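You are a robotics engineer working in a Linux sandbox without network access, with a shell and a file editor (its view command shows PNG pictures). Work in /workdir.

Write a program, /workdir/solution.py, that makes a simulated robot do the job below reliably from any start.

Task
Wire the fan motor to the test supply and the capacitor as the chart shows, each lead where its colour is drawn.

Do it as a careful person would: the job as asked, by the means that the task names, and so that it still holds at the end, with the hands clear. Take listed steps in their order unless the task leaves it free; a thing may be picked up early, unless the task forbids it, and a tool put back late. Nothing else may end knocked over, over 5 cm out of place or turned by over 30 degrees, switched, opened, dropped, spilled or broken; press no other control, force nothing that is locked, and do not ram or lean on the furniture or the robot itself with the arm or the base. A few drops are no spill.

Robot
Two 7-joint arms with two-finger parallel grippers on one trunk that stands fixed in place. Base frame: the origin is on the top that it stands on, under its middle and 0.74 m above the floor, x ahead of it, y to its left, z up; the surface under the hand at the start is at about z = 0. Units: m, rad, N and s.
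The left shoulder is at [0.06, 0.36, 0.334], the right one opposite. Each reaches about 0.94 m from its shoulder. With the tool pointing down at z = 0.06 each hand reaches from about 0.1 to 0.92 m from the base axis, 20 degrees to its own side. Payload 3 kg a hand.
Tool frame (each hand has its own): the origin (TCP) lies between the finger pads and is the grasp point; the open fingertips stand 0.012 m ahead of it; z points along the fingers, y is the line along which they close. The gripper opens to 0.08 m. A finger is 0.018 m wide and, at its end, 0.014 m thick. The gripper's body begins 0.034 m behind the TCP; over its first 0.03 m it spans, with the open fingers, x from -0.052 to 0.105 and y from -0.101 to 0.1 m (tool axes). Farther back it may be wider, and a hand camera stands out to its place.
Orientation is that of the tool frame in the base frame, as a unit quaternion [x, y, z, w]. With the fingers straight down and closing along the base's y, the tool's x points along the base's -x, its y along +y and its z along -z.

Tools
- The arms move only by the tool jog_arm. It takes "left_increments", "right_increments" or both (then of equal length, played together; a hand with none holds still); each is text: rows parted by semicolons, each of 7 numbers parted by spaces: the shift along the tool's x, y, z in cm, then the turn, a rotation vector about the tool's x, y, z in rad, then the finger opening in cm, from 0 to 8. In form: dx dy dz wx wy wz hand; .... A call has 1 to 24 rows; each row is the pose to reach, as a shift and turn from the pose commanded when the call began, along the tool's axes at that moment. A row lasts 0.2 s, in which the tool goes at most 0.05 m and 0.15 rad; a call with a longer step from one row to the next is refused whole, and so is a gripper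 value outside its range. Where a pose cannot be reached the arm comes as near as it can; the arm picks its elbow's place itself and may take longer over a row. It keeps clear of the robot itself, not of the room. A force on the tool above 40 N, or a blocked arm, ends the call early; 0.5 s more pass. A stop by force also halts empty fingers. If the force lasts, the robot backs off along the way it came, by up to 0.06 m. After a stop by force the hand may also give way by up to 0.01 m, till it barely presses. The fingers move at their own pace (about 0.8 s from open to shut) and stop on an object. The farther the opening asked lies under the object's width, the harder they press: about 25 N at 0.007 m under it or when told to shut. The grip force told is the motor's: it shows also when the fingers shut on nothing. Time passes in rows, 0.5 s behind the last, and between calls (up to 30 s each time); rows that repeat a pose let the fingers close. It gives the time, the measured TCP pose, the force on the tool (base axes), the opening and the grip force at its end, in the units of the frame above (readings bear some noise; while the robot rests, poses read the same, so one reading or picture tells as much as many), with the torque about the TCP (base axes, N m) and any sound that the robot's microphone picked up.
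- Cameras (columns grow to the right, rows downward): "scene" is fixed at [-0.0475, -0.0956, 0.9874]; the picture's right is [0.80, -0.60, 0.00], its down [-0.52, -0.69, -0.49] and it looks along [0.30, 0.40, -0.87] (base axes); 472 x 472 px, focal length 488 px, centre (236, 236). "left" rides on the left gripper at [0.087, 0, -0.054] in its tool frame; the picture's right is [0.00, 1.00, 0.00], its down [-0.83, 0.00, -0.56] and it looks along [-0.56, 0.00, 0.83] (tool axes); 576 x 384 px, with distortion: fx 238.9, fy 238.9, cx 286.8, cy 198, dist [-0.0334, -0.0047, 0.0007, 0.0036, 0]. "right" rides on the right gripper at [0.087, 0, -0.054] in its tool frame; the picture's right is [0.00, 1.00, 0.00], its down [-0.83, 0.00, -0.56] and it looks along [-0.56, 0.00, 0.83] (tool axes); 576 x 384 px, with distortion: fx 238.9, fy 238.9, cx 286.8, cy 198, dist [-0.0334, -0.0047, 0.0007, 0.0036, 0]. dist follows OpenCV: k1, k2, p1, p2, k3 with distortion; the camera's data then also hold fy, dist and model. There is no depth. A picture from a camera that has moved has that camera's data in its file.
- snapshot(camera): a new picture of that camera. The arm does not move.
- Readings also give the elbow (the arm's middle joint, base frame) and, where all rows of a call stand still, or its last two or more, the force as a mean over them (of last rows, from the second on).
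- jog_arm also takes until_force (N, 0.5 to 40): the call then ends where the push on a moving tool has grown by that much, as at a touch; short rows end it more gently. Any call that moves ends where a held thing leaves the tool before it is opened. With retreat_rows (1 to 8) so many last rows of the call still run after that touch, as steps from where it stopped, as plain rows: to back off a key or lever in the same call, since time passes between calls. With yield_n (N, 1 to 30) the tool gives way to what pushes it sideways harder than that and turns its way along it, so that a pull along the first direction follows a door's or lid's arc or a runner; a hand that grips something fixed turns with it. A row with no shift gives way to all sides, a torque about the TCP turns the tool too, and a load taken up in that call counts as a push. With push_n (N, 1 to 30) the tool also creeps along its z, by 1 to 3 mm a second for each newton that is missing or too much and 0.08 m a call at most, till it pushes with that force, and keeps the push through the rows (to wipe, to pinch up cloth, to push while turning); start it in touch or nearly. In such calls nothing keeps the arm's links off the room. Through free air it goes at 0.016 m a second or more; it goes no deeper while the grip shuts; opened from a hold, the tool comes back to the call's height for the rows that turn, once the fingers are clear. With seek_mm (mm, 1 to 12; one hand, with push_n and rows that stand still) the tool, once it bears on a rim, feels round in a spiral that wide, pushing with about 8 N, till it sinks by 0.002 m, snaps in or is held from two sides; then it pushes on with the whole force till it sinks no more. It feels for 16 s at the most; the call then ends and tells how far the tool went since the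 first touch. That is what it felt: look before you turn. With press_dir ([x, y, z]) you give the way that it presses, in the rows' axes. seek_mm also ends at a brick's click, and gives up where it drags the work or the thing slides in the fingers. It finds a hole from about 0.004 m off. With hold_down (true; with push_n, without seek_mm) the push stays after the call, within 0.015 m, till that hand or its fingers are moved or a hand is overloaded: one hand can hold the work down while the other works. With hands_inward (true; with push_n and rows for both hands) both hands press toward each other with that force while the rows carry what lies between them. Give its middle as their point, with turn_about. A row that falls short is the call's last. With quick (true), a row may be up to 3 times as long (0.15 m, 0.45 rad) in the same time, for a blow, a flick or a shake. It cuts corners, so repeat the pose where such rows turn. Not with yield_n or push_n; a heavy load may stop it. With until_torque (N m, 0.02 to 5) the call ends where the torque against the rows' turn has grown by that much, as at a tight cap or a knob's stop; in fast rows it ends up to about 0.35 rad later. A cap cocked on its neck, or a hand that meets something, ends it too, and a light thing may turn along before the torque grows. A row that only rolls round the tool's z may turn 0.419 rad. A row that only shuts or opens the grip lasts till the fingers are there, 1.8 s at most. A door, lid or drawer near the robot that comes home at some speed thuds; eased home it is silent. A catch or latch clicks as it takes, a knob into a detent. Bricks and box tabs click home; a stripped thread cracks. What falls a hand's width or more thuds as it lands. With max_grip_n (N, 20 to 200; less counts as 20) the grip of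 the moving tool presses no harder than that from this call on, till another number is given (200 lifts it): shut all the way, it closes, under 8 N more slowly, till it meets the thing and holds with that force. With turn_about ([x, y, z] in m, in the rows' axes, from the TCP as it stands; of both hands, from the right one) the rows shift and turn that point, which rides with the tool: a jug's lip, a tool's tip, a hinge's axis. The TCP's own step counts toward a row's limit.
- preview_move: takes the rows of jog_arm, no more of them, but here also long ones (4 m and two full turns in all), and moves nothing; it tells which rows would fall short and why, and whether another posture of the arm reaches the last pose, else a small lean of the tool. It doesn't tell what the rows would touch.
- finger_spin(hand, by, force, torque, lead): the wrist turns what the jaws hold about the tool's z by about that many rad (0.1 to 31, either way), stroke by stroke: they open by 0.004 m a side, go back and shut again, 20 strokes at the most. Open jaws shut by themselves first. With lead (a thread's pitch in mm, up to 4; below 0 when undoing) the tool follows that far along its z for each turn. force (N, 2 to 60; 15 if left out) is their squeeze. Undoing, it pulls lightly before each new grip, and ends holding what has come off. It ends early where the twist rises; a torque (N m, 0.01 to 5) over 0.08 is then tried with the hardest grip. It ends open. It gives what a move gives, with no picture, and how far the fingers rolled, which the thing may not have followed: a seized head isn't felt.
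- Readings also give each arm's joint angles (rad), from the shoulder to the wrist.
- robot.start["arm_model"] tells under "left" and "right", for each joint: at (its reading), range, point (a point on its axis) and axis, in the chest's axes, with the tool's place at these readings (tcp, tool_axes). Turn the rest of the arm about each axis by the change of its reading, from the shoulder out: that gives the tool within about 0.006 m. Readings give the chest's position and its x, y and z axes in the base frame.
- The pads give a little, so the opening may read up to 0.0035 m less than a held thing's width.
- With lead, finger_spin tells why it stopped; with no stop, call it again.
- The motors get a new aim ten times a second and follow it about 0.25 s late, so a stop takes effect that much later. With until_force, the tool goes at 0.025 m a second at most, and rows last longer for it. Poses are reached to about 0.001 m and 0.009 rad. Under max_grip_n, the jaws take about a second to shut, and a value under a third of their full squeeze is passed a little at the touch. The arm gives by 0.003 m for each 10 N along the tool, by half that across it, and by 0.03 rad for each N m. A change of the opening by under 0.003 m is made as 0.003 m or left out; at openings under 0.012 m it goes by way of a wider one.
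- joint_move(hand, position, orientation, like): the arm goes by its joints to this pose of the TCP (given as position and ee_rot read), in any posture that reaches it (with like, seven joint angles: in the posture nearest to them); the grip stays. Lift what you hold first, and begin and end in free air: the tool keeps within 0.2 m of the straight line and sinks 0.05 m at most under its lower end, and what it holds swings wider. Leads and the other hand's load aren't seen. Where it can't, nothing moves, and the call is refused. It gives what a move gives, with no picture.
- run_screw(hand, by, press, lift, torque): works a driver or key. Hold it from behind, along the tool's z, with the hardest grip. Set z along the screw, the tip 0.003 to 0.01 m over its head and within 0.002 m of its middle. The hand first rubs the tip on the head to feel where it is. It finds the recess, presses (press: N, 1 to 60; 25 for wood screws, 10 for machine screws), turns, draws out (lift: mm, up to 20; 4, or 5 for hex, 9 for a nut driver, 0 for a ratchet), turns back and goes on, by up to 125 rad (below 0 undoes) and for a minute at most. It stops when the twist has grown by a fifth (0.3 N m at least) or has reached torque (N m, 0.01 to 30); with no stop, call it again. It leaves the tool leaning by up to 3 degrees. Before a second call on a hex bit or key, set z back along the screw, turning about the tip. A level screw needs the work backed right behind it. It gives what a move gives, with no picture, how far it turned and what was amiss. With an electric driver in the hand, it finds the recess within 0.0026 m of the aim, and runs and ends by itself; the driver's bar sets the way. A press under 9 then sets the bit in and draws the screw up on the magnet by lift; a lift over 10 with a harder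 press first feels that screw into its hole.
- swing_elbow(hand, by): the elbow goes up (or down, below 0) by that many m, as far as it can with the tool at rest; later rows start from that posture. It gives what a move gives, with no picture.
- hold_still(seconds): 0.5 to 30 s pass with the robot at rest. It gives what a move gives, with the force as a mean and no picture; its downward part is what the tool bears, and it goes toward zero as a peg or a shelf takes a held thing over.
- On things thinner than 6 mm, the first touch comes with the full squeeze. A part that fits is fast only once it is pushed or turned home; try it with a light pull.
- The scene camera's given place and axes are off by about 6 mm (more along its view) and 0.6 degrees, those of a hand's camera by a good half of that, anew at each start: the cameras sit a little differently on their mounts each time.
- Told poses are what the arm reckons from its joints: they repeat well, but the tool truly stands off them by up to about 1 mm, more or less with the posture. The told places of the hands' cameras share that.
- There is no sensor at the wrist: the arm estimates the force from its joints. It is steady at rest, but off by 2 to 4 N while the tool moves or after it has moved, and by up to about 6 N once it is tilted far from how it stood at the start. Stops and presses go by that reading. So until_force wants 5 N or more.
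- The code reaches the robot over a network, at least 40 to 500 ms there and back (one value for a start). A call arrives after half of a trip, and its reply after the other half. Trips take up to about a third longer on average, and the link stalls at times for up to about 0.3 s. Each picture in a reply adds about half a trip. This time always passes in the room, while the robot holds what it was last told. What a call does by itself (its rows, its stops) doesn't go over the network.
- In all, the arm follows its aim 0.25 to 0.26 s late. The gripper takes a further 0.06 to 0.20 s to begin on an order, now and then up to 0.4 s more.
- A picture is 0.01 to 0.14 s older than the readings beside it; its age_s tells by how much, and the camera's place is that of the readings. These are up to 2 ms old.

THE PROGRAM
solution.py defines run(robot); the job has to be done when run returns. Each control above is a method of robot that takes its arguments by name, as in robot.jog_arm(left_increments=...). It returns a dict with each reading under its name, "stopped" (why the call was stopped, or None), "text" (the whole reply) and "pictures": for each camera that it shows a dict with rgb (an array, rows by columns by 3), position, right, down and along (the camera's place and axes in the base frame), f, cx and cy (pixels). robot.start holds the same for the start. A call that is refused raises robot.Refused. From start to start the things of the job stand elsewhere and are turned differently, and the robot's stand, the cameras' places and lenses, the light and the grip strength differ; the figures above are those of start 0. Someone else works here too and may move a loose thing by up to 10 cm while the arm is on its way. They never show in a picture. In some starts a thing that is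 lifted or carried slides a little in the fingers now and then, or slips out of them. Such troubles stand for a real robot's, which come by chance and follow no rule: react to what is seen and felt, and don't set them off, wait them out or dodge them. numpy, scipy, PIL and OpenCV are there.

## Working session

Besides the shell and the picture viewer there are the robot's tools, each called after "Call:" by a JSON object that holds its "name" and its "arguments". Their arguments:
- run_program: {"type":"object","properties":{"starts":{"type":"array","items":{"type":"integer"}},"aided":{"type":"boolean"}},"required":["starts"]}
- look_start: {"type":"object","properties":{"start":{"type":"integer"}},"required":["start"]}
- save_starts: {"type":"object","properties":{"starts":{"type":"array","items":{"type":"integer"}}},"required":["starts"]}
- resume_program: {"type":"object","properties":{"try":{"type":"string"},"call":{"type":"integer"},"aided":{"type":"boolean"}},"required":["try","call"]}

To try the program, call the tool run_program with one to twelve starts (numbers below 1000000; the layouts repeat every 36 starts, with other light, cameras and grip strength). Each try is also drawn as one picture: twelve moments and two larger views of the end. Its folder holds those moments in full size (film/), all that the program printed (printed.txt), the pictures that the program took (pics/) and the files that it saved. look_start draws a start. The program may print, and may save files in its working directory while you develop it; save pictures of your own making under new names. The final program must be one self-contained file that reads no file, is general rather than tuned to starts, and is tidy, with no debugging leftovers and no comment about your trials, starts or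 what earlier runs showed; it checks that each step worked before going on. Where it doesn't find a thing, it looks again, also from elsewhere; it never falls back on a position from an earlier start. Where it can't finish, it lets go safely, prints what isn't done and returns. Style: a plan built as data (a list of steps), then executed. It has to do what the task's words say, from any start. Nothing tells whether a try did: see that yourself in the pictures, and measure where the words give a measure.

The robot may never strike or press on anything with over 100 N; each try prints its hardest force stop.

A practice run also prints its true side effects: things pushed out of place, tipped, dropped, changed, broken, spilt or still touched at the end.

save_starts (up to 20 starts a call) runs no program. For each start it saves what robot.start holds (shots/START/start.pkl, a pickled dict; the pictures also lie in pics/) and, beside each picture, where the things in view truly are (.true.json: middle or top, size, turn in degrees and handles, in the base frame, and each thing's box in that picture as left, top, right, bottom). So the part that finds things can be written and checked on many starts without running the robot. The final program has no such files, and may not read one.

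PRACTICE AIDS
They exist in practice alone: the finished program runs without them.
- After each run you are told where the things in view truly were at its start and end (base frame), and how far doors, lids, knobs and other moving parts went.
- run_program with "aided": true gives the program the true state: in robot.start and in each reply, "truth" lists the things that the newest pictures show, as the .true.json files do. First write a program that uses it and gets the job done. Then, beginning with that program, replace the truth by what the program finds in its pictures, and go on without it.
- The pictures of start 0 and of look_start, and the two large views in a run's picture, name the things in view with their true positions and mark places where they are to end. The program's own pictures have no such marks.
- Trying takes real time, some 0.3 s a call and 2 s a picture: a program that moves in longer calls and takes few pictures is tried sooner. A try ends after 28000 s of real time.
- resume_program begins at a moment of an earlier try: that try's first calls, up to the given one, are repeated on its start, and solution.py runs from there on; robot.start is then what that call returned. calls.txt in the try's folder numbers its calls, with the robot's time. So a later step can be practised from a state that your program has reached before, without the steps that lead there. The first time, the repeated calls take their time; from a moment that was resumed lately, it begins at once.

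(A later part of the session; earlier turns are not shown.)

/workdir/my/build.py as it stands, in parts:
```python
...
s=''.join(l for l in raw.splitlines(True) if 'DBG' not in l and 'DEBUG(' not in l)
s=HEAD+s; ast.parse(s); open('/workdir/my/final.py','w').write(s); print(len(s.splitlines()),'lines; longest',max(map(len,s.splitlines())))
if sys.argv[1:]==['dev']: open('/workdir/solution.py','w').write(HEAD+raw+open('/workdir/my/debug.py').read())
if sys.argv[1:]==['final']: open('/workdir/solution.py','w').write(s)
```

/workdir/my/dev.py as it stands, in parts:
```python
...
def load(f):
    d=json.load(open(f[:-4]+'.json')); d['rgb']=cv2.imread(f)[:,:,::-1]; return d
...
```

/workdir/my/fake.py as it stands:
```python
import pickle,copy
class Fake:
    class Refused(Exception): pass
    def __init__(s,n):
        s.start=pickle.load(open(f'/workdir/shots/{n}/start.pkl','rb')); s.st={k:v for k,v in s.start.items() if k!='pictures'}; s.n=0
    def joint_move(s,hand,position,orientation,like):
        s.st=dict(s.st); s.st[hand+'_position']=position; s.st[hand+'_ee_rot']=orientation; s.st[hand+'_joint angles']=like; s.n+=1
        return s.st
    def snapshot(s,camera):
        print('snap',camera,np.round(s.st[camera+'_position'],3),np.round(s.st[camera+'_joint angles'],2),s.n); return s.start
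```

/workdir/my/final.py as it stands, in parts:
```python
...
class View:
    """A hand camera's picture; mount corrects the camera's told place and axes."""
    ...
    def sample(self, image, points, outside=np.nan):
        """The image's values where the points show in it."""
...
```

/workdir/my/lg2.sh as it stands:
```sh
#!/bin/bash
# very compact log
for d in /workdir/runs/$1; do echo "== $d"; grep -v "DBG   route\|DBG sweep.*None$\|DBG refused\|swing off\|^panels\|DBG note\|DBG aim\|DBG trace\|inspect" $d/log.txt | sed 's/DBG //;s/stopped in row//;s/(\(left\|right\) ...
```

Call:
{"name": "run_program", "arguments": {"starts": [118,99,101,226,154,135,137,207,190,171,173,209], "aided": true}}

```text
start 118: the program ran to its end; ended at 941 s after 343 calls; force stops 0; side effects: none; picture: runs/063_start118/film.png
truly, at the start (base frame, m): red patch lead middle [0.354, 0.88, 0.003]; red plug middle [0.349, 0.766, 0.007], turned -169.0 degrees; yellow patch lead middle [0.093, 0.113, 0.003]; blue patch lead middle [0.235, 0.015, 0.003]; blue plug middle [0.251, 0.128, 0.007], turned 5.0 degrees
truly, at the end (base frame, m): black patch lead middle [0.162, 0.883, 0.003]; black plug middle [0.139, 0.771, 0.007], turned -178.0 degrees; black plug middle [0.191, 0.773, 0.007], turned -178.0 degrees; yellow patch lead middle [0.167, 0.389, 0.014]; yellow plug middle [0.12, 0.214, 0.007], turned 171.0 degrees; yellow plug middle [0.198, 0.52, 0.042], turned -90.0 degrees; blue patch lead middle [0.176, 0.364, 0.021]; blue plug middle [0.198, 0.255, 0.042], turned -90.0 degrees; blue plug middle [0.198, 0.48, 0.042], turned -90.0 degrees
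variant (0.04, -0.07)
there is no way to take the yellow lead to FEED
there is no way to take the yellow lead to FEED
there is no way to take the yellow lead to FEED
no hand can get at FEED
Not wired: LIVE, NEUTRAL, COMMON, MAIN, FEED

start 99: the program ran to its end; ended at 850 s after 318 calls; force stops 0; side effects: none; picture: runs/063_start99/film.png
truly, at the start (base frame, m): black patch lead middle [-0.022, 0.818, 0.003]; black plug middle [-0.007, 0.706, 0.007], turned -159.0 degrees; black plug middle [0.041, 0.724, 0.007], turned -159.0 degrees; red patch lead middle [0.2, 0.869, 0.003]; red plug middle [0.132, 0.778, 0.007], turned 156.0 degrees; red plug middle [0.179, 0.757, 0.007], turned 156.0 degrees; blue patch lead middle [0.308, 0.058, 0.003]; blue plug middle [0.301, 0.172, 0.007], turned -10.0 degrees; blue plug middle [0.353, 0.163, 0.007], turned -10.0 degrees
truly, at the end (base frame, m): black patch lead middle [-0.022, 0.818, 0.003]; black plug middle [-0.007, 0.706, 0.007], turned -159.0 degrees; black plug middle [0.041, 0.724, 0.007], turned -159.0 degrees; red patch lead middle [0.2, 0.869, 0.003]; red plug middle [0.132, 0.778, 0.007], turned 156.0 degrees; red plug middle [0.179, 0.757, 0.007], turned 156.0 degrees; yellow patch lead middle [0.153, 0.39, 0.015]; yellow plug middle [0.091, 0.222, 0.007], turned 165.0 degrees; yellow plug middle [0.198, 0.52, 0.042], turned -90.0 degrees; blue patch lead middle [0.179, 0.366, 0.024]; blue plug middle [0.198, 0.255, 0.042], turned -90.0 degrees; blue plug middle [0.198, 0.48, 0.042], turned -90.0 degrees
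variant (0.04, -0.07)
there is no way to take the yellow lead to FEED
there is no way to take the yellow lead to FEED
there is no way to take the yellow lead to FEED
no hand can get at FEED
Not wired: LIVE, NEUTRAL, COMMON, MAIN, FEED

start 101: the program ran to its end; ended at 900 s after 374 calls; force stops 0; side effects: none; picture: runs/063_start101/film.png
truly, at the start (base frame, m): black patch lead middle [0.08, 0.871, 0.003]; black plug middle [0.067, 0.758, 0.007], turned -174.0 degrees; black plug middle [0.118, 0.764, 0.007], turned -174.0 degrees; red patch lead middle [0.206, 0.931, 0.003]; red plug middle [0.191, 0.818, 0.007], turned -174.0 degrees; red plug middle [0.243, 0.823, 0.007], turned -174.0 degrees; yellow patch lead middle [0.004, 0.125, 0.003]; yellow plug middle [-0.009, 0.238, 0.007], turned -6.0 degrees; yellow plug middle [0.042, 0.233, 0.007], turned -6.0 degrees; blue patch lead middle [0.24, 0.055, 0.003]; blue plug middle [0.206, 0.164, 0.007], turned 4.0 degrees; blue plug middle [0.258, 0.168, 0.007], turned 4.0 degrees
truly, at the end (base frame, m): red patch lead middle [0.206, 0.931, 0.003]; red plug middle [0.191, 0.818, 0.007], turned -174.0 degrees; yellow patch lead middle [0.174, 0.399, 0.022]; yellow plug middle [0.198, 0.295, 0.042], turned -90.0 degrees; yellow plug middle [0.198, 0.52, 0.042], turned -90.0 degrees; blue patch lead middle [0.176, 0.365, 0.021]; blue plug middle [0.198, 0.255, 0.042], turned -90.0 degrees; blue plug middle [0.198, 0.48, 0.042], turned -90.0 degrees
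variant (0.04, -0.07)
Not wired: LIVE, NEUTRAL, COMMON, MAIN

start 226: the program ran to its end; ended at 774 s after 346 calls; force stops 0; side effects: rt blue lead is still touched; picture: runs/063_start226/film.png
truly, at the start (base frame, m): black patch lead middle [0.162, 0.883, 0.003]; black plug middle [0.139, 0.771, 0.007], turned -178.0 degrees; black plug middle [0.191, 0.773, 0.007], turned -178.0 degrees; red patch lead middle [0.354, 0.88, 0.003]; red plug middle [0.349, 0.766, 0.007], turned -169.0 degrees; red plug middle [0.4, 0.776, 0.007], turned -169.0 degrees; blue patch lead middle [0.235, 0.015, 0.003]; blue plug middle [0.251, 0.128, 0.007], turned 5.0 degrees
truly, at the end (base frame, m): black patch lead middle [0.162, 0.883, 0.003]; black plug middle [0.139, 0.771, 0.007], turned -178.0 degrees; black plug middle [0.191, 0.773, 0.007], turned -178.0 degrees; red patch lead middle [0.354, 0.88, 0.003]; red plug middle [0.349, 0.766, 0.007], turned -169.0 degrees; red plug middle [0.4, 0.776, 0.007], turned -169.0 degrees; yellow patch lead middle [0.177, 0.4, 0.018]; yellow plug middle [0.198, 0.295, 0.042], turned -90.0 degrees; yellow plug middle [0.198, 0.52, 0.042], turned -90.0 degrees; blue patch lead middle [0.152, 0.363, 0.074]; blue plug middle [0.198, 0.255, 0.042], turned 90.0 degrees; blue plug middle [0.198, 0.48, 0.042], turned -90.0 degrees
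variant (0.04, -0.07)
Not wired: LIVE, NEUTRAL, COMMON, MAIN

start 154: the program ran to its end; ended at 938 s after 412 calls; force stops 0; side effects: none; picture: runs/063_start154/film.png
truly, at the start (base frame, m): black patch lead middle [0.162, 0.883, 0.003]; black plug middle [0.139, 0.771, 0.007], turned -178.0 degrees; black plug middle [0.191, 0.773, 0.007], turned -178.0 degrees; red patch lead middle [0.354, 0.88, 0.003]; red plug middle [0.349, 0.766, 0.007], turned -169.0 degrees; red plug middle [0.4, 0.776, 0.007], turned -169.0 degrees; blue patch lead middle [0.235, 0.015, 0.003]; blue plug middle [0.251, 0.128, 0.007], turned 5.0 degrees
truly, at the end (base frame, m): black patch lead middle [0.162, 0.883, 0.003]; black plug middle [0.139, 0.771, 0.007], turned -178.0 degrees; black plug middle [0.191, 0.773, 0.007], turned -178.0 degrees; red patch lead middle [0.354, 0.88, 0.003]; red plug middle [0.349, 0.766, 0.007], turned -169.0 degrees; red plug middle [0.4, 0.776, 0.007], turned -169.0 degrees; yellow patch lead middle [0.181, 0.402, 0.021]; yellow plug middle [0.198, 0.295, 0.042], turned -90.0 degrees; yellow plug middle [0.198, 0.52, 0.042], turned -90.0 degrees; blue patch lead middle [0.177, 0.365, 0.021]; blue plug middle [0.198, 0.255, 0.042], turned -90.0 degrees; blue plug middle [0.198, 0.48, 0.042], turned -90.0 degrees
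variant (0.04, -0.03)
there is no way to take the yellow lead to FEED
Not wired: LIVE, NEUTRAL, COMMON, MAIN

start 135: the program ran to its end; ended at 1127 s after 335 calls; force stops 1, the hardest at 45 N; side effects: none; picture: runs/063_start135/film.png
truly, at the start (base frame, m): red patch lead middle [0.2, 0.869, 0.003]; red plug middle [0.179, 0.757, 0.007], turned 156.0 degrees; yellow patch lead middle [0.013, 0.126, 0.003]; blue patch lead middle [0.308, 0.058, 0.003]; blue plug middle [0.301, 0.172, 0.007], turned -10.0 degrees; blue plug middle [0.353, 0.163, 0.007], turned -10.0 degrees
truly, at the end (base frame, m): black patch lead middle [-0.022, 0.818, 0.003]; yellow patch lead middle [0.231, 0.296, 0.088]; yellow plug middle [0.288, 0.225, 0.028], turned 127.0 degrees; blue patch lead middle [0.402, 0.007, 0.003]; blue plug middle [0.256, -0.017, 0.007], turned 86.0 degrees; blue plug middle [0.423, 0.158, 0.008], turned -3.0 degrees
variant (0.04, -0.03)
the plug did not snap into LINK
the left hand was held up on its way
there is no way to take the yellow lead to LINK
there is no way to take the blue lead to START
there is no way to take the blue lead to START
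there is no way to take the yellow lead to LINK
there is no way to take the yellow lead to LINK
there is no way to take the yellow lead to LINK
there is no way to take the blue lead to START
there is no way to take the blue lead to START
there is no way to take the blue lead to START
Not wired: LIVE, NEUTRAL, COMMON, MAIN, LINK, START, FEED, OUT

start 137: the program ran to its end; ended at 1385 s after 572 calls; force stops 1, the hardest at 45 N; side effects: rt blue lead is still touched; picture: runs/063_start137/film.png
truly, at the start (base frame, m): black patch lead middle [0.08, 0.871, 0.003]; black plug middle [0.067, 0.758, 0.007], turned -174.0 degrees; black plug middle [0.118, 0.764, 0.007], turned -174.0 degrees; red patch lead middle [0.206, 0.931, 0.003]; red plug middle [0.191, 0.818, 0.007], turned -174.0 degrees; red plug middle [0.243, 0.823, 0.007], turned -174.0 degrees; yellow patch lead middle [0.004, 0.125, 0.003]; yellow plug middle [-0.009, 0.238, 0.007], turned -6.0 degrees; yellow plug middle [0.042, 0.233, 0.007], turned -6.0 degrees; blue patch lead middle [0.24, 0.055, 0.003]; blue plug middle [0.206, 0.164, 0.007], turned 4.0 degrees; blue plug middle [0.258, 0.168, 0.007], turned 4.0 degrees
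truly, at the end (base frame, m): black plug middle [0.118, 0.764, 0.007], turned -174.0 degrees; red patch lead middle [0.206, 0.931, 0.003]; red plug middle [0.191, 0.818, 0.007], turned -174.0 degrees; yellow patch lead middle [0.176, 0.403, 0.046]; yellow plug middle [0.198, 0.295, 0.042], turned 90.0 degrees; yellow plug middle [0.198, 0.52, 0.042], turned -90.0 degrees; blue patch lead middle [0.153, 0.352, 0.024]; blue plug middle [0.198, 0.48, 0.042], turned -90.0 degrees; blue plug middle [0.198, 0.255, 0.042], turned 90.0 degrees
variant (0.04, -0.03)
the fingers do not hold the blue lead
the fingers did not get down to the blue lead
the left arm found no way
the fingers did not get down to the blue lead
Not wired: LIVE, NEUTRAL, COMMON, MAIN

start 207: the program ran to its end; ended at 873 s after 372 calls; force stops 0; side effects: rt blue lead is still touched; picture: runs/063_start207/film.png
truly, at the start (base frame, m): black patch lead middle [-0.022, 0.818, 0.003]; black plug middle [-0.007, 0.706, 0.007], turned -159.0 degrees; black plug middle [0.041, 0.724, 0.007], turned -159.0 degrees; red patch lead middle [0.2, 0.869, 0.003]; red plug middle [0.132, 0.778, 0.007], turned 156.0 degrees; red plug middle [0.179, 0.757, 0.007], turned 156.0 degrees; yellow patch lead middle [0.013, 0.126, 0.003]; yellow plug middle [0.099, 0.2, 0.007], turned -36.0 degrees; blue patch lead middle [0.308, 0.058, 0.003]; blue plug middle [0.353, 0.163, 0.007], turned -10.0 degrees
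truly, at the end (base frame, m): black patch lead middle [-0.022, 0.818, 0.003]; red patch lead middle [0.2, 0.869, 0.003]; red plug middle [0.132, 0.778, 0.007], turned 156.0 degrees; red plug middle [0.179, 0.757, 0.007], turned 156.0 degrees; yellow patch lead middle [0.175, 0.402, 0.017]; yellow plug middle [0.198, 0.295, 0.042], turned -90.0 degrees; yellow plug middle [0.198, 0.52, 0.042], turned -90.0 degrees; blue patch lead middle [0.152, 0.362, 0.074]; blue plug middle [0.198, 0.255, 0.042], turned 90.0 degrees; blue plug middle [0.198, 0.48, 0.042], turned -90.0 degrees
variant (0.04, -0.03)
Not wired: LIVE, NEUTRAL, COMMON, MAIN

start 190: the program ran to its end; ended at 842 s after 386 calls; force stops 0; side effects: none; picture: runs/063_start190/film.png
truly, at the start (base frame, m): black patch lead middle [0.162, 0.883, 0.003]; black plug middle [0.191, 0.773, 0.007], turned -178.0 degrees; red patch lead middle [0.354, 0.88, 0.003]; red plug middle [0.349, 0.766, 0.007], turned -169.0 degrees; red plug middle [0.4, 0.776, 0.007], turned -169.0 degrees; yellow patch lead middle [0.093, 0.113, 0.003]; yellow plug middle [0.149, 0.212, 0.007], turned -16.0 degrees; blue patch lead middle [0.235, 0.015, 0.003]; blue plug middle [0.199, 0.123, 0.007], turned 5.0 degrees; blue plug middle [0.251, 0.128, 0.007], turned 5.0 degrees
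truly, at the end (base frame, m): black patch lead middle [0.162, 0.883, 0.003]; black plug middle [0.139, 0.771, 0.007], turned -178.0 degrees; black plug middle [0.191, 0.773, 0.007], turned -178.0 degrees; yellow patch lead middle [0.18, 0.401, 0.02]; yellow plug middle [0.198, 0.295, 0.042], turned -90.0 degrees; yellow plug middle [0.198, 0.52, 0.042], turned -90.0 degrees; blue patch lead middle [0.177, 0.365, 0.021]; blue plug middle [0.198, 0.255, 0.042], turned -90.0 degrees; blue plug middle [0.198, 0.48, 0.042], turned -90.0 degrees
variant (0.08, -0.03)
Not wired: LIVE, NEUTRAL, COMMON, MAIN

start 171: the program ran to its end; ended at 758 s after 301 calls; force stops 0; side effects: none; picture: runs/063_start171/film.png
truly, at the start (base frame, m): black patch lead middle [-0.022, 0.818, 0.003]; black plug middle [-0.007, 0.706, 0.007], turned -159.0 degrees; black plug middle [0.041, 0.724, 0.007], turned -159.0 degrees; red patch lead middle [0.2, 0.869, 0.003]; red plug middle [0.132, 0.778, 0.007], turned 156.0 degrees; red plug middle [0.179, 0.757, 0.007], turned 156.0 degrees; yellow patch lead middle [0.013, 0.126, 0.003]; yellow plug middle [0.099, 0.2, 0.007], turned -36.0 degrees; blue patch lead middle [0.308, 0.058, 0.003]; blue plug middle [0.301, 0.172, 0.007], turned -10.0 degrees; blue plug middle [0.353, 0.163, 0.007], turned -10.0 degrees
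truly, at the end (base frame, m): black patch lead middle [-0.022, 0.818, 0.003]; red patch lead middle [0.2, 0.869, 0.003]; red plug middle [0.132, 0.778, 0.007], turned 156.0 degrees; red plug middle [0.179, 0.757, 0.007], turned 156.0 degrees; yellow patch lead middle [0.181, 0.388, 0.075]; yellow plug middle [0.258, 0.226, 0.067], turned 126.0 degrees; yellow plug middle [0.198, 0.52, 0.042], turned -90.0 degrees; blue patch lead middle [0.177, 0.366, 0.02]; blue plug middle [0.198, 0.255, 0.042], turned -90.0 degrees; blue plug middle [0.198, 0.48, 0.042], turned -90.0 degrees
variant (0.08, -0.03)
there is no way to take the yellow lead to FEED
there is no way to take the yellow lead to FEED
there is no way to take the yellow lead to FEED
no hand can get at FEED
Not wired: LIVE, NEUTRAL, COMMON, MAIN, FEED

start 173: the program ran to its end; ended at 947 s after 388 calls; force stops 1, the hardest at 42 N; side effects: rt blue lead is still touched; picture: runs/063_start173/film.png
truly, at the start (base frame, m): red patch lead middle [0.206, 0.931, 0.003]; yellow patch lead middle [0.004, 0.125, 0.003]; blue patch lead middle [0.24, 0.055, 0.003]; blue plug middle [0.258, 0.168, 0.007], turned 4.0 degrees
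truly, at the end (base frame, m): red patch lead middle [0.206, 0.931, 0.003]; red plug middle [0.191, 0.818, 0.007], turned -174.0 degrees; yellow patch lead middle [0.17, 0.4, 0.048]; yellow plug middle [0.197, 0.295, 0.042], turned 90.0 degrees; yellow plug middle [0.198, 0.52, 0.042], turned -90.0 degrees; blue patch lead middle [0.157, 0.362, 0.074]; blue plug middle [0.197, 0.255, 0.042], turned 90.0 degrees; blue plug middle [0.198, 0.48, 0.042], turned -90.0 degrees
variant (0.08, -0.03)
Not wired: LIVE, NEUTRAL, COMMON, MAIN

start 209: the program ran to its end; ended at 1085 s after 482 calls; force stops 1, the hardest at 57 N; side effects: none; picture: runs/063_start209/film.png
truly, at the start (base frame, m): red patch lead middle [0.206, 0.931, 0.003]; yellow patch lead middle [0.004, 0.125, 0.003]; blue patch lead middle [0.24, 0.055, 0.003]; blue plug middle [0.258, 0.168, 0.007], turned 4.0 degrees
truly, at the end (base frame, m): black plug middle [0.118, 0.764, 0.007], turned -174.0 degrees; red patch lead middle [0.206, 0.931, 0.003]; red plug middle [0.191, 0.818, 0.007], turned -174.0 degrees; red plug middle [0.243, 0.823, 0.007], turned -174.0 degrees; yellow patch lead middle [0.155, 0.379, 0.023]; yellow plug middle [0.154, 0.207, 0.007], turned 31.0 degrees; yellow plug middle [0.198, 0.52, 0.042], turned -89.0 degrees; blue patch lead middle [0.193, 0.379, 0.016]; blue plug middle [0.197, 0.48, 0.042], turned -90.0 degrees
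variant (0.08, -0.03)
the fingers did not get down to the yellow lead
the plug did not snap into FEED
there is no way to take the yellow lead to FEED
there is no way to take the blue lead to OUT
there is no way to take the blue lead to OUT
there is no way to take the blue lead to OUT
the plug did not snap into FEED
no hand can get at FEED
there is no way to take the blue lead to OUT
there is no way to take the blue lead to OUT
there is no way to take the blue lead to OUT
Not wired: LIVE, NEUTRAL, COMMON, MAIN, FEED, OUT
```

```bash
cd /workdir; for n in 118 99 101 226 154 135 137 207 190 171 173 209; do my/lg2.sh "063_start$n" 70 | sed 's/cost.*snap \([0-9]*\)/#\1/;s/ |p15.*//;s/ F \[[^]]*\]//;s/\] \[[ 0-9-]*\]/]/g;s/== .*start/== /' | grep -v "^end\|there is no way" | cut -c1-260; done
```

```text
== 118
 |variant (0.04, -0.07)
GO yellow(0.151,0.225,74) r0/20 -> (0.320,0.135,90) #| grip [-2.3 0. 0. ]
GO yellow(0.334,0.149,52) l1/20/-15/16 skew S #10 | grip [-1.6 0.1 0.4] | before [-1.4 -0.3 -0.3] tilt 92 |p12 [-3.7 -0.8 -0. ] sunk11.7  |p28 [ 1.3 -0.6 0.4] SNAP[-30 -3 0] 
GO yellow(0.179,0.207,-82) r0/-20 skew -> (0.122,0.174,-105) cost 6.1  | grip [-2.1 0.5 0.3]
GO blue(0.250,0.141,94) l1/4/-12/11 skew S #17 | grip [-0.8 -0.3 0.8] | before [-0.5 0.2 -0.4] tilt 93 |pC [ 2.4 -0.3 -0.7]  |pR [-7.1 0.4 0.4]  |p28 [-1.8 0.2 1. ]  |p28 [1.4 0.2 1.3] SNAP[-29 4 6] 
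GO blue(0.131,0.168,-93) r1/-15 -> (0.146,0.132,-105) cost 3.9 t 740 s | grip [3.3 0.3 0.5]
GO blue(0.151,0.138,-91) r1/0/40/22 S #21 | grip [0.8 0.7 0.6] | before [ 0.6 -0.6 0.2] |p12 [-4.9 0.5 1.4] sunk7.5  |p28 [0. 0.4 1.3] SNAP[-21 -1 -2] 
== 99
 |variant (0.04, -0.07)
GO yellow(0.108,0.211,52) r0/20 skew -> (0.430,0.165,60) cost 7.1 t 89 | grip [ 2.6 -0.1 0.7]
GO yellow(0.423,0.174,87) l1/20/-15/16 S #12 | grip [-2. -0.3 -0.2] tilt 85 | before [-1.7 0.3 -0.6] tilt 88 |p12 [-1. -0.8 0.2] sunk6.9  |p28 [ 2.8 -1. 0.2] SNAP[-28 -3 -2] 
GO blue(0.354,0.173,80) l1/6/-12/8 S #17 | grip [-1.7 -0.1 0.4] | before [-1.7 0.4 0.1] tilt 91 |pC [ 3.3 -1.3 0.4]  |pR [-6.6 -0.7 0.6]  |p28 [ 3. -1.2 1. ] SNAP[-24 0 7] 
GO blue(0.104,0.172,-98) r1/-15 -> (0.145,0.160,-105) cost 3.7 t 643 s | grip [ 1.8 0.1 -0.1]
GO blue(0.147,0.159,-101) r1/0/40/22 S #21 | grip [ 0.6 -0.6 0.4] | before [ 0. -0.2 0.4] |p12 [-2.1 -1.4 -0.2] sunk3.1  |p28 [ 1.8 -1.1 -0.1] SNAP[-28 0 0] 
== 101
 |variant (0.04, -0.07)
GO yellow(0.044,0.245,84) l0/20 skew -> (0.345,0.135,90) cost 13.0 t 8 | grip [4.9 0.3 0.1]
GO yellow(0.354,0.142,71) l1/20/-15/16 S #11 | grip [-1.7 -0.1 0.6] | before [-1.4 0.4 -1.9] tilt 95 |p12 [-4. 0.6 1.4] sunk6.9  |p28 [2. 1.1 2.2] SNAP[-27 -1 1] 
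GO yellow(0.070,0.200,-107) r1/-15 skew -> (0.145,0.172,-105) cost 9.5 | grip [ 0.3 -0.3 0.8]
GO yellow(0.149,0.182,-93) r1/10/44/2 S #15 | grip [1.2 0.6 0.6] | before [ 1.1 -0.4 -0.3] |p12 [ 3.3 0. -0.8] sunk0.3 MISS |pR [-3.2 -1.1 0. ]  |p28 [ 3.5 -1.4 0.9] SNAP[-23 4 0] 
GO blue(0.258,0.182,93) l1/40 -> (0.295,0.135,90) # | grip [ 0.5 -0.3 0.1]
GO blue(0.298,0.138,83) l1/4/-12/11 S #19 | grip [-1.8 -0. 0.5] | before [-1.3 -0.6 0.3] tilt 92 |pC [ 3.2 0.5 -0.6]  |pR [-6.7 0.5 0.4]  |p28 [1.4 0.9 0.4] SNAP[-20 3 2] 
GO blue(0.076,0.184,-106) r1/-15 skew -> (0.123,0.134,-105) cost 10.2  | grip [1. 0.4 0.1]
GO blue(0.126,0.136,-97) r1/0/40/24 S #23 | grip [1.5 0.3 0. ] | before [ 1.3 -0.1 0.1] |p12 [-5.8 0.5 0.5] sunk6.5  |p28 [0.2 0.1 0.7] SNAP[-26 2 -3] 
== 226
 |variant (0.04, -0.07)
GO yellow(0.152,0.225,72) r0/20 -> (0.320,0.135,90) #| grip [-0.3 -0.3 0.4]
GO yellow(0.353,0.210,53) l1/20/-15/16 skew S #10 | grip [-1. -0.4 0.8] | before [-1.3 0.7 -0. ] w 0.0119 |p12 [-3.7 0.7 0.6] sunk8.2  |p28 [0.6 0.6 0.9] SNAP[-29 -2 0] 
GO yellow(0.130,0.203,-90) r1/-15 -> (0.145,0.172,-105) cost 4.1 t 356 | grip [ 0.6 -0.2 0.1]
GO yellow(0.150,0.184,-93) r1/10/44/2 S #14 | grip [0.4 0.2 0.2] w 0.0119 | before [ 0.5 0.1 -0.8] w 0.0119 |p12 [ 3.3 -0.5 -0.1] sunk6.0  |pR [-6.7 -0.1 0.1]  |p28 [-0.1 -1.1 0.5] SNAP[-25 0 1] 
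GO blue(0.250,0.140,92) l1/4/-12/11 skew S #16 | grip [ 0.4 -0.4 0.8] | before [ -61.1 -286.9 -93.2] |pC [ 2.6 0. -0. ]  |pR [-7. 0. 0.4]  |p28 [ 0.8 -0.1 0.7] SNAP[-25 5 5] 
GO blue(0.104,0.169,-104) r1/0/40/24 S #18 | grip [-0.2 -0.1 0.6] | before [ 0.8 -0.8 -0. ] tilt 89 |p12 [-5.5 -0.2 0.9] sunk6.8  |p28 [-0.5 -0.6 1.2] SNAP[-22 -5 0] 
== 154
 |variant (0.04, -0.03)
GO yellow(0.153,0.224,73) r0/20 -> (0.320,0.135,90) cost 4.8 t 108 sna | grip [-2.6 -0.2 0.6]
GO yellow(0.324,0.153,52) l1/20/-15/16 skew S #11 | grip [-1.9 0.4 0.1] | before [-1.4 0.2 -0.9] |p12 [-2.2 -0.8 0.8] sunk8.4  |p28 [ 1.7 -0.6 1.1] SNAP[-26 -1 -1] 
GO yellow(0.199,0.203,-85) l0/-40 -> (0.145,0.173,-105) cost 5.4 t 382 | grip [-1.1 0.4 0.9]
GO yellow(0.144,0.196,-100) r1/-15 -> (0.122,0.174,-105) cost 3.3 t 41 | grip [ 0.9 -1.3 0.2]
GO yellow(0.126,0.196,-102) r1/-15 -> (0.145,0.173,-105) cost 3.2 t 45 | grip [ 2.5 -1.3 -0.2]
GO yellow(0.149,0.185,-93) r1/10/44/2 S #20 | grip [ 0.5 -0.7 -0.2] | before [-1.4 0.1 -0.4] |p12 [ 4.1 -0.6 0.5] sunk9.9  |pR [-6.3 -0.6 0.5]  |p28 [ 1.1 -1.2 0.9]  |p28 [ 3.8 -1.1 0.9] SNAP[-27 4 -3] 
GO blue(0.250,0.141,94) l1/8/-12/5 skew S #22 | grip [-1.5 -0.3 0.5] | before [-0.8 0.1 -0.2] |pC [3.7 0. 0.1]  |pR [-6.7 -0.3 -0.2]  |p28 [ 0.7 0.1 -0. ] SNAP[-26 2 2] 
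GO blue(0.099,0.189,-99) r1/-15 -> (0.123,0.134,-105) cost 7.9 t 758 s | grip [ 0.1 -0.7 -0.5]
GO blue(0.126,0.139,-98) r1/0/40/24 S #26 | grip [ 0.7 -0.8 0.2] | before [-0.5 -0.1 -0.1] |p12 [-2.7 0.2 0.5] sunk7.3  |p28 [ 2.3 -0. 0.4] SNAP[-19 -3 3] 
== 135
 |variant (0.04, -0.03)
GO yellow(0.106,0.210,55) r0/20 skew -> (0.430,0.165,60) cost 8.6 t 10 | grip [-2.8 -0.3 0.5] w 0.012
GO yellow(0.419,0.164,98) l1/20/-15/16 S #11 | grip [0.8 0.3 0.8] tilt 84 w 0.012 | before [-0.5 -0.7 1.1] tilt 85 w 0.012 |p12 [-10.5 0.6 0.5] sunk2.0  |p28 [-10.4 0.6 0.6]  |p14 [-10.2 0.6 0.4]  |p14 [-9.6 0.4 -0.1]  |p14 [-9.6 0.4 -0.1]  |p14 [-9.4 0.4 -0.1
the plug did not snap into LINK
GO yellow(0.422,0.159,99) l0/0/-10/24 S #13 | grip [-1.8 -0.2 2.4] tilt 73 |sweep False 1 0.05 [ 0.1 -0.01 0.08 0.01 0.02 0.02 -0.03] [0.183 0.453 |sweep False 1 0.02 [ 0.09 -0.01 0.08 0.01 0.03 0.02 -0.04] [0.183 0.45
the left hand was held up on its way
GO blue(0.355,0.173,77) l1/20 -> (0.430,0.165,60) # | grip [1. 0.4 0.8] w 0.012
== 137
 |variant (0.04, -0.03)
GO yellow(0.044,0.245,84) r0/20 skew -> (0.345,0.135,90) cost 13.1 t 9 | grip [1.6 0.1 0.6]
GO yellow(0.353,0.138,69) l1/20/-15/16 S #11 | grip [-2.3 -0.5 -0.3] | before [ 0.2 -0.5 -0.8] tilt 96 |p12 [-12.7 0.6 -1.5] sunk5.6  |p28 [-10.8 0.5 -1. ]  |p14 [-10.7 0.5 -0.9]  |p14 [-7.3 1.1 0.3]  |p28 [-1.1 1.3 1.4] SNAP[-26 -1 -7] 
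GO yellow(0.178,0.196,-80) r0/-20 -> (0.146,0.172,-105) cost 3.8 t 367 | grip [-3. 0.3 -0.2]
GO yellow(0.149,0.172,-95) r1/10/44/2 S #15 | grip [ 0.8 -0.2 0.3] tilt 91 w 0.0118 | before [2.1 0.9 0. ] tilt 91 w 0.0118 |p12 [ 3.2 -3.4 -1.6] sunk12.6  |pR [-6.9 -3.5 -1.6]  |p28 [-1. -4. -0.6] SNAP[-29 -4 1] 
GO blue(0.259,0.179,93) l1/10/-8/2 skew S #17 | grip [-7. 0.1 1. ] | before [-5.7 0.2 1.2] tilt 91 |p12 [ 1.7 -0.2 0.1] sunk4.4  |pR [-8.1 -0.1 -0.1]  |width 0.0 |width 0.0
the fingers do not hold the blue lead
GO blue(0.132,0.213,-100) r1/-15 -> (0.195,0.110,-150) cost 5.4 t 643  |down [ -5.7 -0.7 -23. ] [0.9, -1.0, 1.4] None
the fingers did not get down to the blue lead
GO blue(0.131,0.213,-97) l0/-40 skew -> (0.170,0.110,150) cost 19.1 t 
noway left [2.616, -0.267, -1.482, 2.676, -0.518, 0.726, 0.021] [0.439
the left arm found no way
GO blue(0.132,0.214,-100) r1/-15 -> (0.195,0.085,-150) cost 16.2 t 733 |down [ -5.7 -0.3 -23.1] [0.3, 0.2, 2.0] None
the fingers did not get down to the blue lead
GO blue(0.132,0.213,-97) r0/-40 skew -> (0.245,0.085,-180) cost 7.9 t  | grip [-5.9 -0.1 4. ] tilt 72
GO blue(0.251,0.082,-145) l1/4/-12/11 S #32 | grip [-0.4 0. 0.5] | before [-0.6 -0.7 0.3] |pC [ 2.2 -0.2 -0.1]  |pR [-6.8 -0.4 0.2]  |p28 [-0. -0.2 0.4] SNAP[-21 5 0] 
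GO blue(0.272,0.178,-33) l0/-40 -> (0.243,0.146,-45) cost 0.8 t 1038 s | grip [-1.5 -0.9 2.1] tilt 75
GO blue(0.245,0.147,-48) r1/0/40/24 S #36 | grip [2. 0.5 3.3] tilt 75 w 0.013 | before [3.3 0.4 2.7] tilt 78 w 0.013 |p12 [-18.8 -1.4 0. ] sunk0.8 MISS | before [2.3 0.8 1.6] tilt 77 w 0.013 F [ 0 -2 1] |p12 [-18. 2.2 -3.9] sunk0.7 MISS | before [2.1 0.6 0.9] 
== 207
 |variant (0.04, -0.03)
GO yellow(0.106,0.212,55) r0/20 skew -> (0.430,0.165,60) cost 8.6 t 95 | grip [-3. 0.5 0.3]
GO yellow(0.424,0.166,89) l1/20/-15/16 S #11 | grip [ 0.9 -0. 1.6] tilt 85 | before [0. 0.4 1.3] tilt 92 |p12 [-2.2 -0.7 -0.6] sunk14.1  |p28 [ 0.9 -0.6 -0.5] SNAP[-29 -3 1] 
GO yellow(0.082,0.206,-103) r1/-15 skew -> (0.145,0.173,-105) cost 8.5 | grip [1.6 0.4 0.4]
GO yellow(0.150,0.182,-90) r1/10/44/2 skew S #15 | grip [ 1.1 -0.1 0.5] | before [ 0.9 -0.4 -0. ] tilt 89 |p12 [3.5 0.2 0.2] sunk6.3  |pR [-6.5 0.6 0.2]  |p28 [-3.3 -0.3 0.6]  |p28 [-3.2 -0.3 0.5]  |pS8 [ 0.4 -0. 0.2] SNAP[ 2 4 -1]
GO blue(0.354,0.174,80) l1/8/-12/5 S #17 | grip [-1.5 -0.1 0.6] | before [ -60.4 -274. -93.3] |pC [ 2. -0.3 -1.2]  |pR [-8.7 0.2 -0.4]  |p28 [-2.8 -0.2 0.1]  |p28 [ 1.3 -0.1 0.4] SNAP[-24 3 5] 
GO blue(0.114,0.179,-96) r1/-15 -> (0.123,0.134,-105) cost 6.1 t 714 s | grip [ 0.9 -0.6 0.1]
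GO blue(0.125,0.137,-99) r1/0/40/24 S #21 | grip [ 1.4 -0.2 0.3] | before [ 0.5 0.3 -0.2] tilt 89 |p12 [-5.2 -0.4 0.7] sunk11.5  |p28 [-4.2 -0.9 1.2]  |p28 [-4.2 -0.9 1.2]  |pS8 [-0.2 -0.6 0.5] SNAP[0 0 0]
== 190
 |variant (0.08, -0.03)
GO yellow(0.153,0.224,74) r0/20 -> (0.320,0.135,90) #| grip [ 1.5 -0.5 0.5]
GO yellow(0.331,0.149,50) l1/20/-15/16 skew S #11 | grip [-0.8 -0.6 0.6] | before [0.6 0.5 0.3] tilt 99 |p12 [-12.8 -1. -3.7] sunk5.5  |p28 [-12.5 -0.9 -3.4]  |p14 [-12.5 -0.9 -3.3]  |p14 [-11.7 -0.6 -2.3]  |p14 [-6.2 0.1 0.2]  |p28 [0.2 0.3 1.3] SNAP[-27 -2 -
GO yellow(0.203,0.203,-81) r0/-20 skew -> (0.146,0.173,-105) cost 5.5  | grip [-0.5 -0.1 1.1]
GO yellow(0.148,0.187,-96) r1/10/44/2 S #15 | grip [ 0.5 0.1 -0.1] w 0.012 | before [ 1.4 -0.3 -0.3] w 0.0119 |p12 [ 4.3 -0.1 0. ] sunk6.0  |pR [-5.5 0.1 0.1]  |p28 [ 0.9 -0.6 0.5] SNAP[-29 -1 -1] 
GO blue(0.250,0.140,94) l1/8/-12/5 skew S #17 | grip [-0.5 0.3 0.2] | before [ -99.1 -268.3 -91.9] |pC [-1.4 0.4 -0.1] | before [ -97.4 -268.1 -94.6] F [ 2 0 -2] |p12 [4.8 0.3 2. ] sunk6.9  |pR [-6.4 0.6 1.8]  |p28 [-1.4 0.4 2.4] SNAP[-28 1 2] 
GO blue(0.072,0.186,-105) r1/-15 skew -> (0.123,0.134,-105) cost 10.4  | grip [-0. 0.6 0. ]
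GO blue(0.125,0.136,-99) r1/0/40/24 S #21 | grip [-2.6 0.5 0.5] | before [-1.7 -0.2 -0.2] |p12 [-2.3 -0.8 0.6] sunk6.4  |p28 [ 1.6 -1.4 0.7] SNAP[-28 -3 -1] 
== 171
 |variant (0.08, -0.03)
GO yellow(0.107,0.211,55) l0/10/-10/20 skew S #7 | grip [ 1.7 -0. 0.3] w 0.012 | before [2.1 0.3 0.4] tilt 93 w 0.012 |p12 [-7.7 -0.4 -0.7] sunk11.2  |p28 [-2.1 -0.6 -0.1] SNAP[-30 4 1] 
GO blue(0.355,0.174,80) l1/6/-12/8 S #12 | grip [-2. 0.6 0.3] w 0.012 | before [-1. -0. 0.1] w 0.012 |pC [ 2.7 0.1 -0. ]  |pR [-7. -0.4 -0.5]  |p28 [ 1.9 -0.1 -0. ] SNAP[-23 6 2] 
GO blue(0.115,0.183,-100) r1/-15 -> (0.123,0.135,-105) cost 6.2 t 538  | grip [ 0.4 -0.3 0.2] w 0.012
GO blue(0.126,0.143,-98) r1/0/40/24 S #16 | grip [ 0.6 -0.2 -0.6] w 0.012 | before [-0.1 -0.9 -0.2] w 0.012 |p12 [-1. 0.3 0.6] sunk9.7  |p28 [1.4 0.3 0.8] SNAP[-23 -1 -3] 
== 173
 |variant (0.08, -0.03)
GO yellow(0.043,0.244,84) l0/20 skew -> (0.345,0.135,90) cost 16.1 t 1 | grip [ 2.1 -0.3 -0.2]
GO yellow(0.351,0.141,69) l1/20/-15/16 S #12 | grip [ 1.3 -0.8 0.4] | before [ 1.1 0.3 -0.3] tilt 93 |p12 [-5.2 0.7 -0.5] sunk7.4  |p28 [0.5 1.1 0.1] SNAP[-28 0 0] 
GO yellow(0.182,0.198,-83) r0/-20 -> (0.145,0.171,-105) cost 3.9 t 386 | grip [-1.1 0.6 -0.6]
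GO yellow(0.152,0.174,-84) r1/10/44/2 skew S #16 | grip [-1.2 -0.1 -0.3] | before [-1.5 -0.2 -0.5] tilt 89 |pC [-0.6 0.6 0.6]  | before [-1.3 -0.5 -0.3] F [ 1 -1 0] |p12 [3. 1.1 0.7] sunk4.2  |pR [-6.8 0.8 0.7]  |p28 [-4.3 0.8 1. ]  |p28 [-4.1 0.8 1. ]  |pS8 [
GO blue(0.257,0.180,92) l1/10/-12/2 skew S #18 | grip [-6.4 -0.3 1. ] | before [-6.3 0.6 0. ] tilt 93 |pC [ 3.3 0.4 -1.1]  |pR [-7. 0.2 -0.1]  |p28 [2.9 0.6 0.7]  |p28 [3.4 0.6 0.8]  |pS8 [3.3 0.7 0.7] |pR [-6.6 0.2 -1.9]  |p30 [ 2.9 0.6 -0.8] SNAP[-27 6 1] 
GO blue(0.119,0.209,-97) r1/-15 -> (0.194,0.131,-75) cost 5.1 t 732 sn | grip [ 5.6 -0.3 4.1] tilt 72
GO blue(0.189,0.141,-82) r1/11/40/16 S #22 | grip [ 0.2 -0.2 0.7] | before [1.4 0.5 0.5] tilt 89 |p12 [-6.3 0.8 0.7] sunk11.5  |p28 [-5.8 0.6 0.9]  |p28 [-4.6 0.5 0.7]  |pS8 [-0.9 0.6 0.9]  |pR [6.4 0.5 0.6] SNAP[-1 -1 0] 
== 209
 |variant (0.08, -0.03)
GO yellow(0.044,0.244,83) l0/20 skew -> (0.345,0.135,90) cost 13.0 t 1 | grip [4.8 0.1 0.5]
GO yellow(0.349,0.144,72) l1/20/-15/16 S #11 | grip [ 0.7 -0.5 0.3] w 0.012 | before [ 0.6 0.3 -0.1] w 0.012 |p12 [-4.5 0.4 0.6] sunk7.6  |p28 [0.2 0.3 1.1] SNAP[-28 -4 0] 
GO yellow(0.080,0.206,-105) r1/-15 skew -> (0.145,0.172,-105) cost 8.1 |down [ -7.4 0.1 -28.1] [-1.8, 0.5, 1.0] None
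the fingers did not get down to the yellow lead
GO yellow(0.081,0.206,-104) r0/-40 skew -> (0.145,0.172,-105) cost 9.9 | grip [-9.3 1.1 0.1] w 0.0117
GO yellow(0.151,0.187,-81) r1/10/44/2 skew S #17 | grip [-1.9 0.5 0.3] | before [0.3 0.2 0.4] tilt 91 w 0.012 |pC [ 1.5 0.8 -0.1]  |pR [-6.7 0. 0.2]  |p28 [-3.7 0.1 0.6]  |p28 [-3.7 0.1 0.6]  |pS8 [-1.7 0.1 0.6]  |p30 [-0.3 -0.1 0.6]  |pR [3.7 0.1 0.4]  |p28 [
the plug did not snap into FEED
GO yellow(0.153,0.201,-64) r1/-15 skew -> (0.145,0.172,-105) cost 5.2  | grip [ 0.4 -0.4 0.2] tilt 89
GO yellow(0.155,0.187,-76) r1/-15 skew -> (0.122,0.173,-105) cost 4.7  | grip [0.8 0.2 0.6] tilt 88
GO blue(0.257,0.180,92) l1/10/-12/2 skew S #24 | grip [-4.3 -0.2 0.2] w 0.012 | before [-4. 0.6 0.5] w 0.012 |pC [ 3.1 0.8 -0.3]  |pR [-6.8 0.4 -0.5]  |KNOCK 8 passed its limit at 57 N (the readings [0.1992, 0.4825, 0.0551 |p28 [ 3.2 0.9 -0.3] SNAP[1 0 0]
GO yellow(0.117,0.200,-80) r1/-15 skew -> (0.145,0.172,-105) cost 7.7  | grip [ 4.2 -0.2 -1.5] tilt 89 w 0.012
GO yellow(0.151,0.181,-87) r1/10/44/2 skew S #32 | grip [ 1.2 -0.2 -0.2] tilt 88 w 0.012 | before [ 1.9 -0.3 0.3] tilt 89 w 0.012 |pC [-0.5 -0.1 0.6]  | before [ 2. 0.7 -0.2] w 0.012 F [-1 0 0] |p12 [ 2.4 -0.3 0.1] sunk6.3  |pR [-7.8 -0.7 1. ]  |p28 [-7.3 -0.9
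the plug did not snap into FEED |no hand can get at FEED
```

```bash
cd /workdir && for n in 226 190 171; do echo == $n; grep "DBG trace" runs/063_start$n/log.txt | sed 's/DBG trace g //;s/\.0,/,/g' | awk '{printf "%s | ", $0} END{print ""}'; done
```

```text
== 226
31,12,19/77,-1,-0 14,16,0.7/99,90 | 23,5,36/86,3,-1 20,-1,2.9/164,14 | 21,9,31/87,-1,1 21,-3,2.4/162,37 | 22,11,14/64,-3,-3 21,-3,1.5/179,62 | 24,9,3/21,2,-7 21,-2,1.0/96,92 | 23,11,4/16,5,-5 21,-2,1.0/96,92 | 22,13,4/12,8,-2 21,-2,1.0/104,91 | 21,27,10/-8,30,-12 19,-2,0.7/-170,90 | 24,33,10/0,24,-10 18,3,0.7/-177,90 | 27,39,11/-4,16,-7 17,8,0.7/-177,90 | 27,41,10/-3,16,-7 16,10,0.7/-178,90 | 26,42,10/-2,15,-7 16,11,0.7/-180,90 | 26,43,10/-2,15,-9 16,12,0.7/180,90 | 25,43,10/-3,15,-11 16,13,0.7/179,90 | 23,41,9/-8,15,-19 15,12,0.7/-178,90 | 18,47,9/12,15,-19 14,16,0.7/177,90 | 17,51,8/13,11,-15 14,20,0.7/179,90 | 18,52,7/1,0,-15 13,22,0.7/178,90 | 23,8,21/84,-4,1 19,12,0.8/91,81 | 21,3,39/88,6,-2 20,-6,5.4/172,2 | 21,10,27/83,-3,1 22,-2,1.6/173,61 | 23,10,12/58,-15,-4 14,-4,0.7/-67,90 | 22,14,4/21,4,-4 14,-4,0.7/-30,90 | 21,16,7/15,10,-6 12,-3,0.7/169,90 | 22,17,7/11,10,-7 12,-3,0.7/154,90 | 21,22,11/0,11,-11 12,-3,0.7/154,90 | 21,24,11/-3,11,-12 12,-3,0.7/163,90 | 21,27,11/-1,13,-12 11,-2,0.7/171,90 | 23,33,10/4,10,-11 11,3,0.7/168,90 | 26,34,11/1,5,-11 11,5,0.7/162,90 | 26,36,10/-1,4,-11 11,6,0.7/162,90 | 26,38,10/-0,3,-10 11,9,0.7/162,90 | 26,40,10/2,2,-10 11,10,0.7/162,90 | 25,42,10/3,1,-10 11,12,0.7/163,90 | 25,43,11/4,0,-10 11,12,0.7/163,90 | 25,43,11/1,-0,-11 11,13,0.7/163,90 | 22,42,10/-2,3,-15 11,13,0.7/163,90 | 18,46,8/13,6,-15 12,15,0.7/165,90 | 17,52,9/22,1,-11 12,18,0.9/165,83 | 19,48,7/0,0,-12 12,18,0.8/168,90 | 
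== 190
29,10,20/76,-1,-0 14,14,0.8/123,85 | 25,3,38/86,5,-2 21,-5,4.7/164,6 | 24,10,28/84,-0,1 23,-2,1.3/-163,66 | 25,11,12/58,-4,-5 24,-2,1.0/-129,75 | 25,10,3/19,2,-6 24,-2,1.0/-130,75 | 25,11,4/14,4,-4 24,-2,1.0/-130,75 | 23,17,8/7,12,-0 24,-2,0.9/-129,75 | 23,22,11/-9,24,-9 24,-2,0.9/-129,75 | 21,28,11/-6,29,-11 21,1,0.7/179,90 | 27,42,10/-4,15,-6 21,10,0.7/-132,90 | 26,43,10/-3,15,-8 21,11,0.7/-144,90 | 24,43,10/-4,15,-11 21,11,0.7/-163,90 | 20,44,9/1,16,-18 21,12,0.7/-162,90 | 16,51,9/20,14,-10 20,19,0.7/-156,90 | 17,52,9/12,11,-11 19,19,0.7/-156,90 | 17,53,8/9,9,-11 19,20,0.7/-153,90 | 17,54,7/7,6,-12 19,21,0.7/-148,90 | 18,52,7/0,0,-15 20,22,0.7/-172,91 | 26,12,6/80,-3,-0 20,13,0.7/2,90 | 26,7,27/86,-1,-0 19,11,1.2/150,69 | 25,5,38/89,4,-2 24,-3,4.0/170,3 | 24,11,20/76,-6,1 16,4,0.7/73,90 | 25,10,9/50,-11,-4 15,5,0.7/142,90 | 25,10,7/44,-10,-4 15,5,0.7/171,90 | 25,10,5/39,-8,-5 15,5,0.7/176,90 | 24,11,4/21,3,-6 15,5,0.7/44,90 | 24,11,7/18,7,-10 14,5,0.7/54,90 | 24,14,8/16,9,-10 12,7,0.7/-149,90 | 21,19,10/7,15,-11 7,8,0.7/55,90 | 21,20,11/2,15,-13 6,7,0.7/91,90 | 21,23,12/-3,14,-13 5,7,0.7/107,90 | 25,34,11/-2,9,-11 4,8,0.7/142,90 | 25,35,11/-5,7,-12 4,9,0.7/146,90 | 26,37,11/-5,5,-11 5,10,0.7/148,90 | 26,39,11/-2,4,-10 5,12,0.7/149,90 | 26,41,11/1,3,-9 6,14,0.7/149,90 | 26,43,11/0,2,-9 6,15,0.7/150,90 | 24,43,11/-1,2,-10 6,15,0.7/150,90 | 20,44,10/3,6,-14 6,15,0.7/150,90 | 16,49,8/15,8,-11 8,18,0.8/148,85 | 18,51,8/13,4,-9 8,19,0.7/161,90 | 18,51,8/11,3,-10 8,19,0.7/161,90 | 17,52,8/16,2,-10 8,20,0.7/166,90 | 19,48,7/0,-0,-12 8,20,0.7/166,90 | 
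== 171
12,21,4/88,5,-2 6,23,0.7/-19,90 | 13,18,5/88,11,-2 6,23,0.7/-14,90 | 15,14,5/88,18,-0 6,23,0.7/-8,90 | 16,9,6/88,26,7 6,23,0.7/-2,90 | 17,7,10/87,30,15 6,17,0.7/19,90 | 17,8,14/82,26,18 6,16,0.7/52,90 | 24,5,37/78,17,6 21,-2,4.0/143,2 | 25,10,29/81,9,6 23,-2,2.4/147,40 | 25,12,16/67,8,9 10,5,0.7/59,90 | 25,11,10/54,12,7 10,5,0.7/-139,90 | 25,10,7/43,15,3 10,5,0.7/-119,90 | 24,11,6/12,2,-10 10,5,0.7/-127,90 | 25,13,7/11,-1,-9 10,5,0.7/70,90 | 24,16,8/10,-1,-6 10,6,0.8/66,90 | 24,18,9/9,-1,-4 10,6,0.7/71,90 | 24,19,10/7,0,-3 9,6,0.7/82,90 | 24,22,12/1,4,-2 8,4,0.7/109,90 | 26,22,15/-1,3,-7 8,5,0.7/125,90 | 31,27,16/2,0,-8 9,9,0.7/139,90 | 31,32,14/2,2,-4 10,11,0.7/146,90 | 30,37,13/-2,4,-1 10,14,0.7/130,90 | 29,43,11/-2,7,-2 16,17,0.8/121,82 | 28,39,11/-13,6,-11 16,17,0.7/124,90 | 18,48,9/7,18,-9 27,19,2.2/122,45 | 18,52,7/-0,0,-10 26,23,6.7/132,55 | 32,10,21/84,-0,0 29,17,0.8/87,85 | 25,3,40/88,6,-3 24,-3,6.5/168,8 | 24,10,27/83,-3,1 22,-3,1.0/-144,74 | 25,10,11/54,-13,-3 19,-5,0.8/-41,90 | 23,12,7/19,7,-10 19,-5,0.7/-10,90 | 23,15,8/17,8,-10 17,-4,0.7/-16,90 | 23,33,11/1,12,-12 14,2,0.7/176,90 | 25,34,11/-0,7,-12 14,4,0.7/170,90 | 25,35,11/-4,5,-11 14,5,0.7/170,90 | 26,37,10/-2,4,-11 14,7,0.7/170,90 | 26,39,10/-1,3,-10 14,9,0.7/169,90 | 26,41,11/2,2,-10 13,11,0.7/168,90 | 26,43,11/2,1,-9 13,13,0.7/169,90 | 25,43,11/1,0,-9 13,13,0.7/168,90 | 24,43,11/-0,0,-12 13,13,0.7/168,90 | 20,44,10/4,4,-15 13,14,0.7/169,90 | 16,50,8/18,6,-11 12,18,0.7/175,90 | 18,51,8/14,3,-11 12,18,0.7/175,90 | 16,53,9/19,1,-10 12,20,0.7/178,90 | 19,48,7/0,0,-12 12,20,0.7/178,90 | 
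```

```bash
cd /workdir && cat > my/t88.py <<'EOF'
exec(open('/workdir/my/dev.py').read())
ims=[]
for n in sys.argv[1:]:
    n,cam=n.split(':'); s=pickle.load(open(f'/workdir/shots/{n}/start.pkl','rb')); v=View(s['pictures'][cam])
    X,Y=np.meshgrid(np.arange(.62,-.16,-.0016),np.arange(.4,-.4,-.0016),indexing='ij')
    im=np.nan_to_num(v.sample(np.asarray(s['pictures'][cam]['rgb']).astype(np.float32),np.stack([X,Y,0*X],-1))); im=(255*(im/255)**.7).astype(np.uint8)[...,::-1].copy()
    for x in np.arange(-.1,.61,.1):
        for y in np.arange(-.3,.4,.1): cv2.drawMarker(im,(int((.4-y)/.0016),int((.62-x)/.0016)),(0,255,0) if abs(y)>.01 else (0,255,255),0,5)
    ims.append(im)
cv2.imwrite('/workdir/my/z.png',np.hstack(ims))
EOF
python my/t88.py 137:scene 27:scene 27:right
```

```text
(no output)
```

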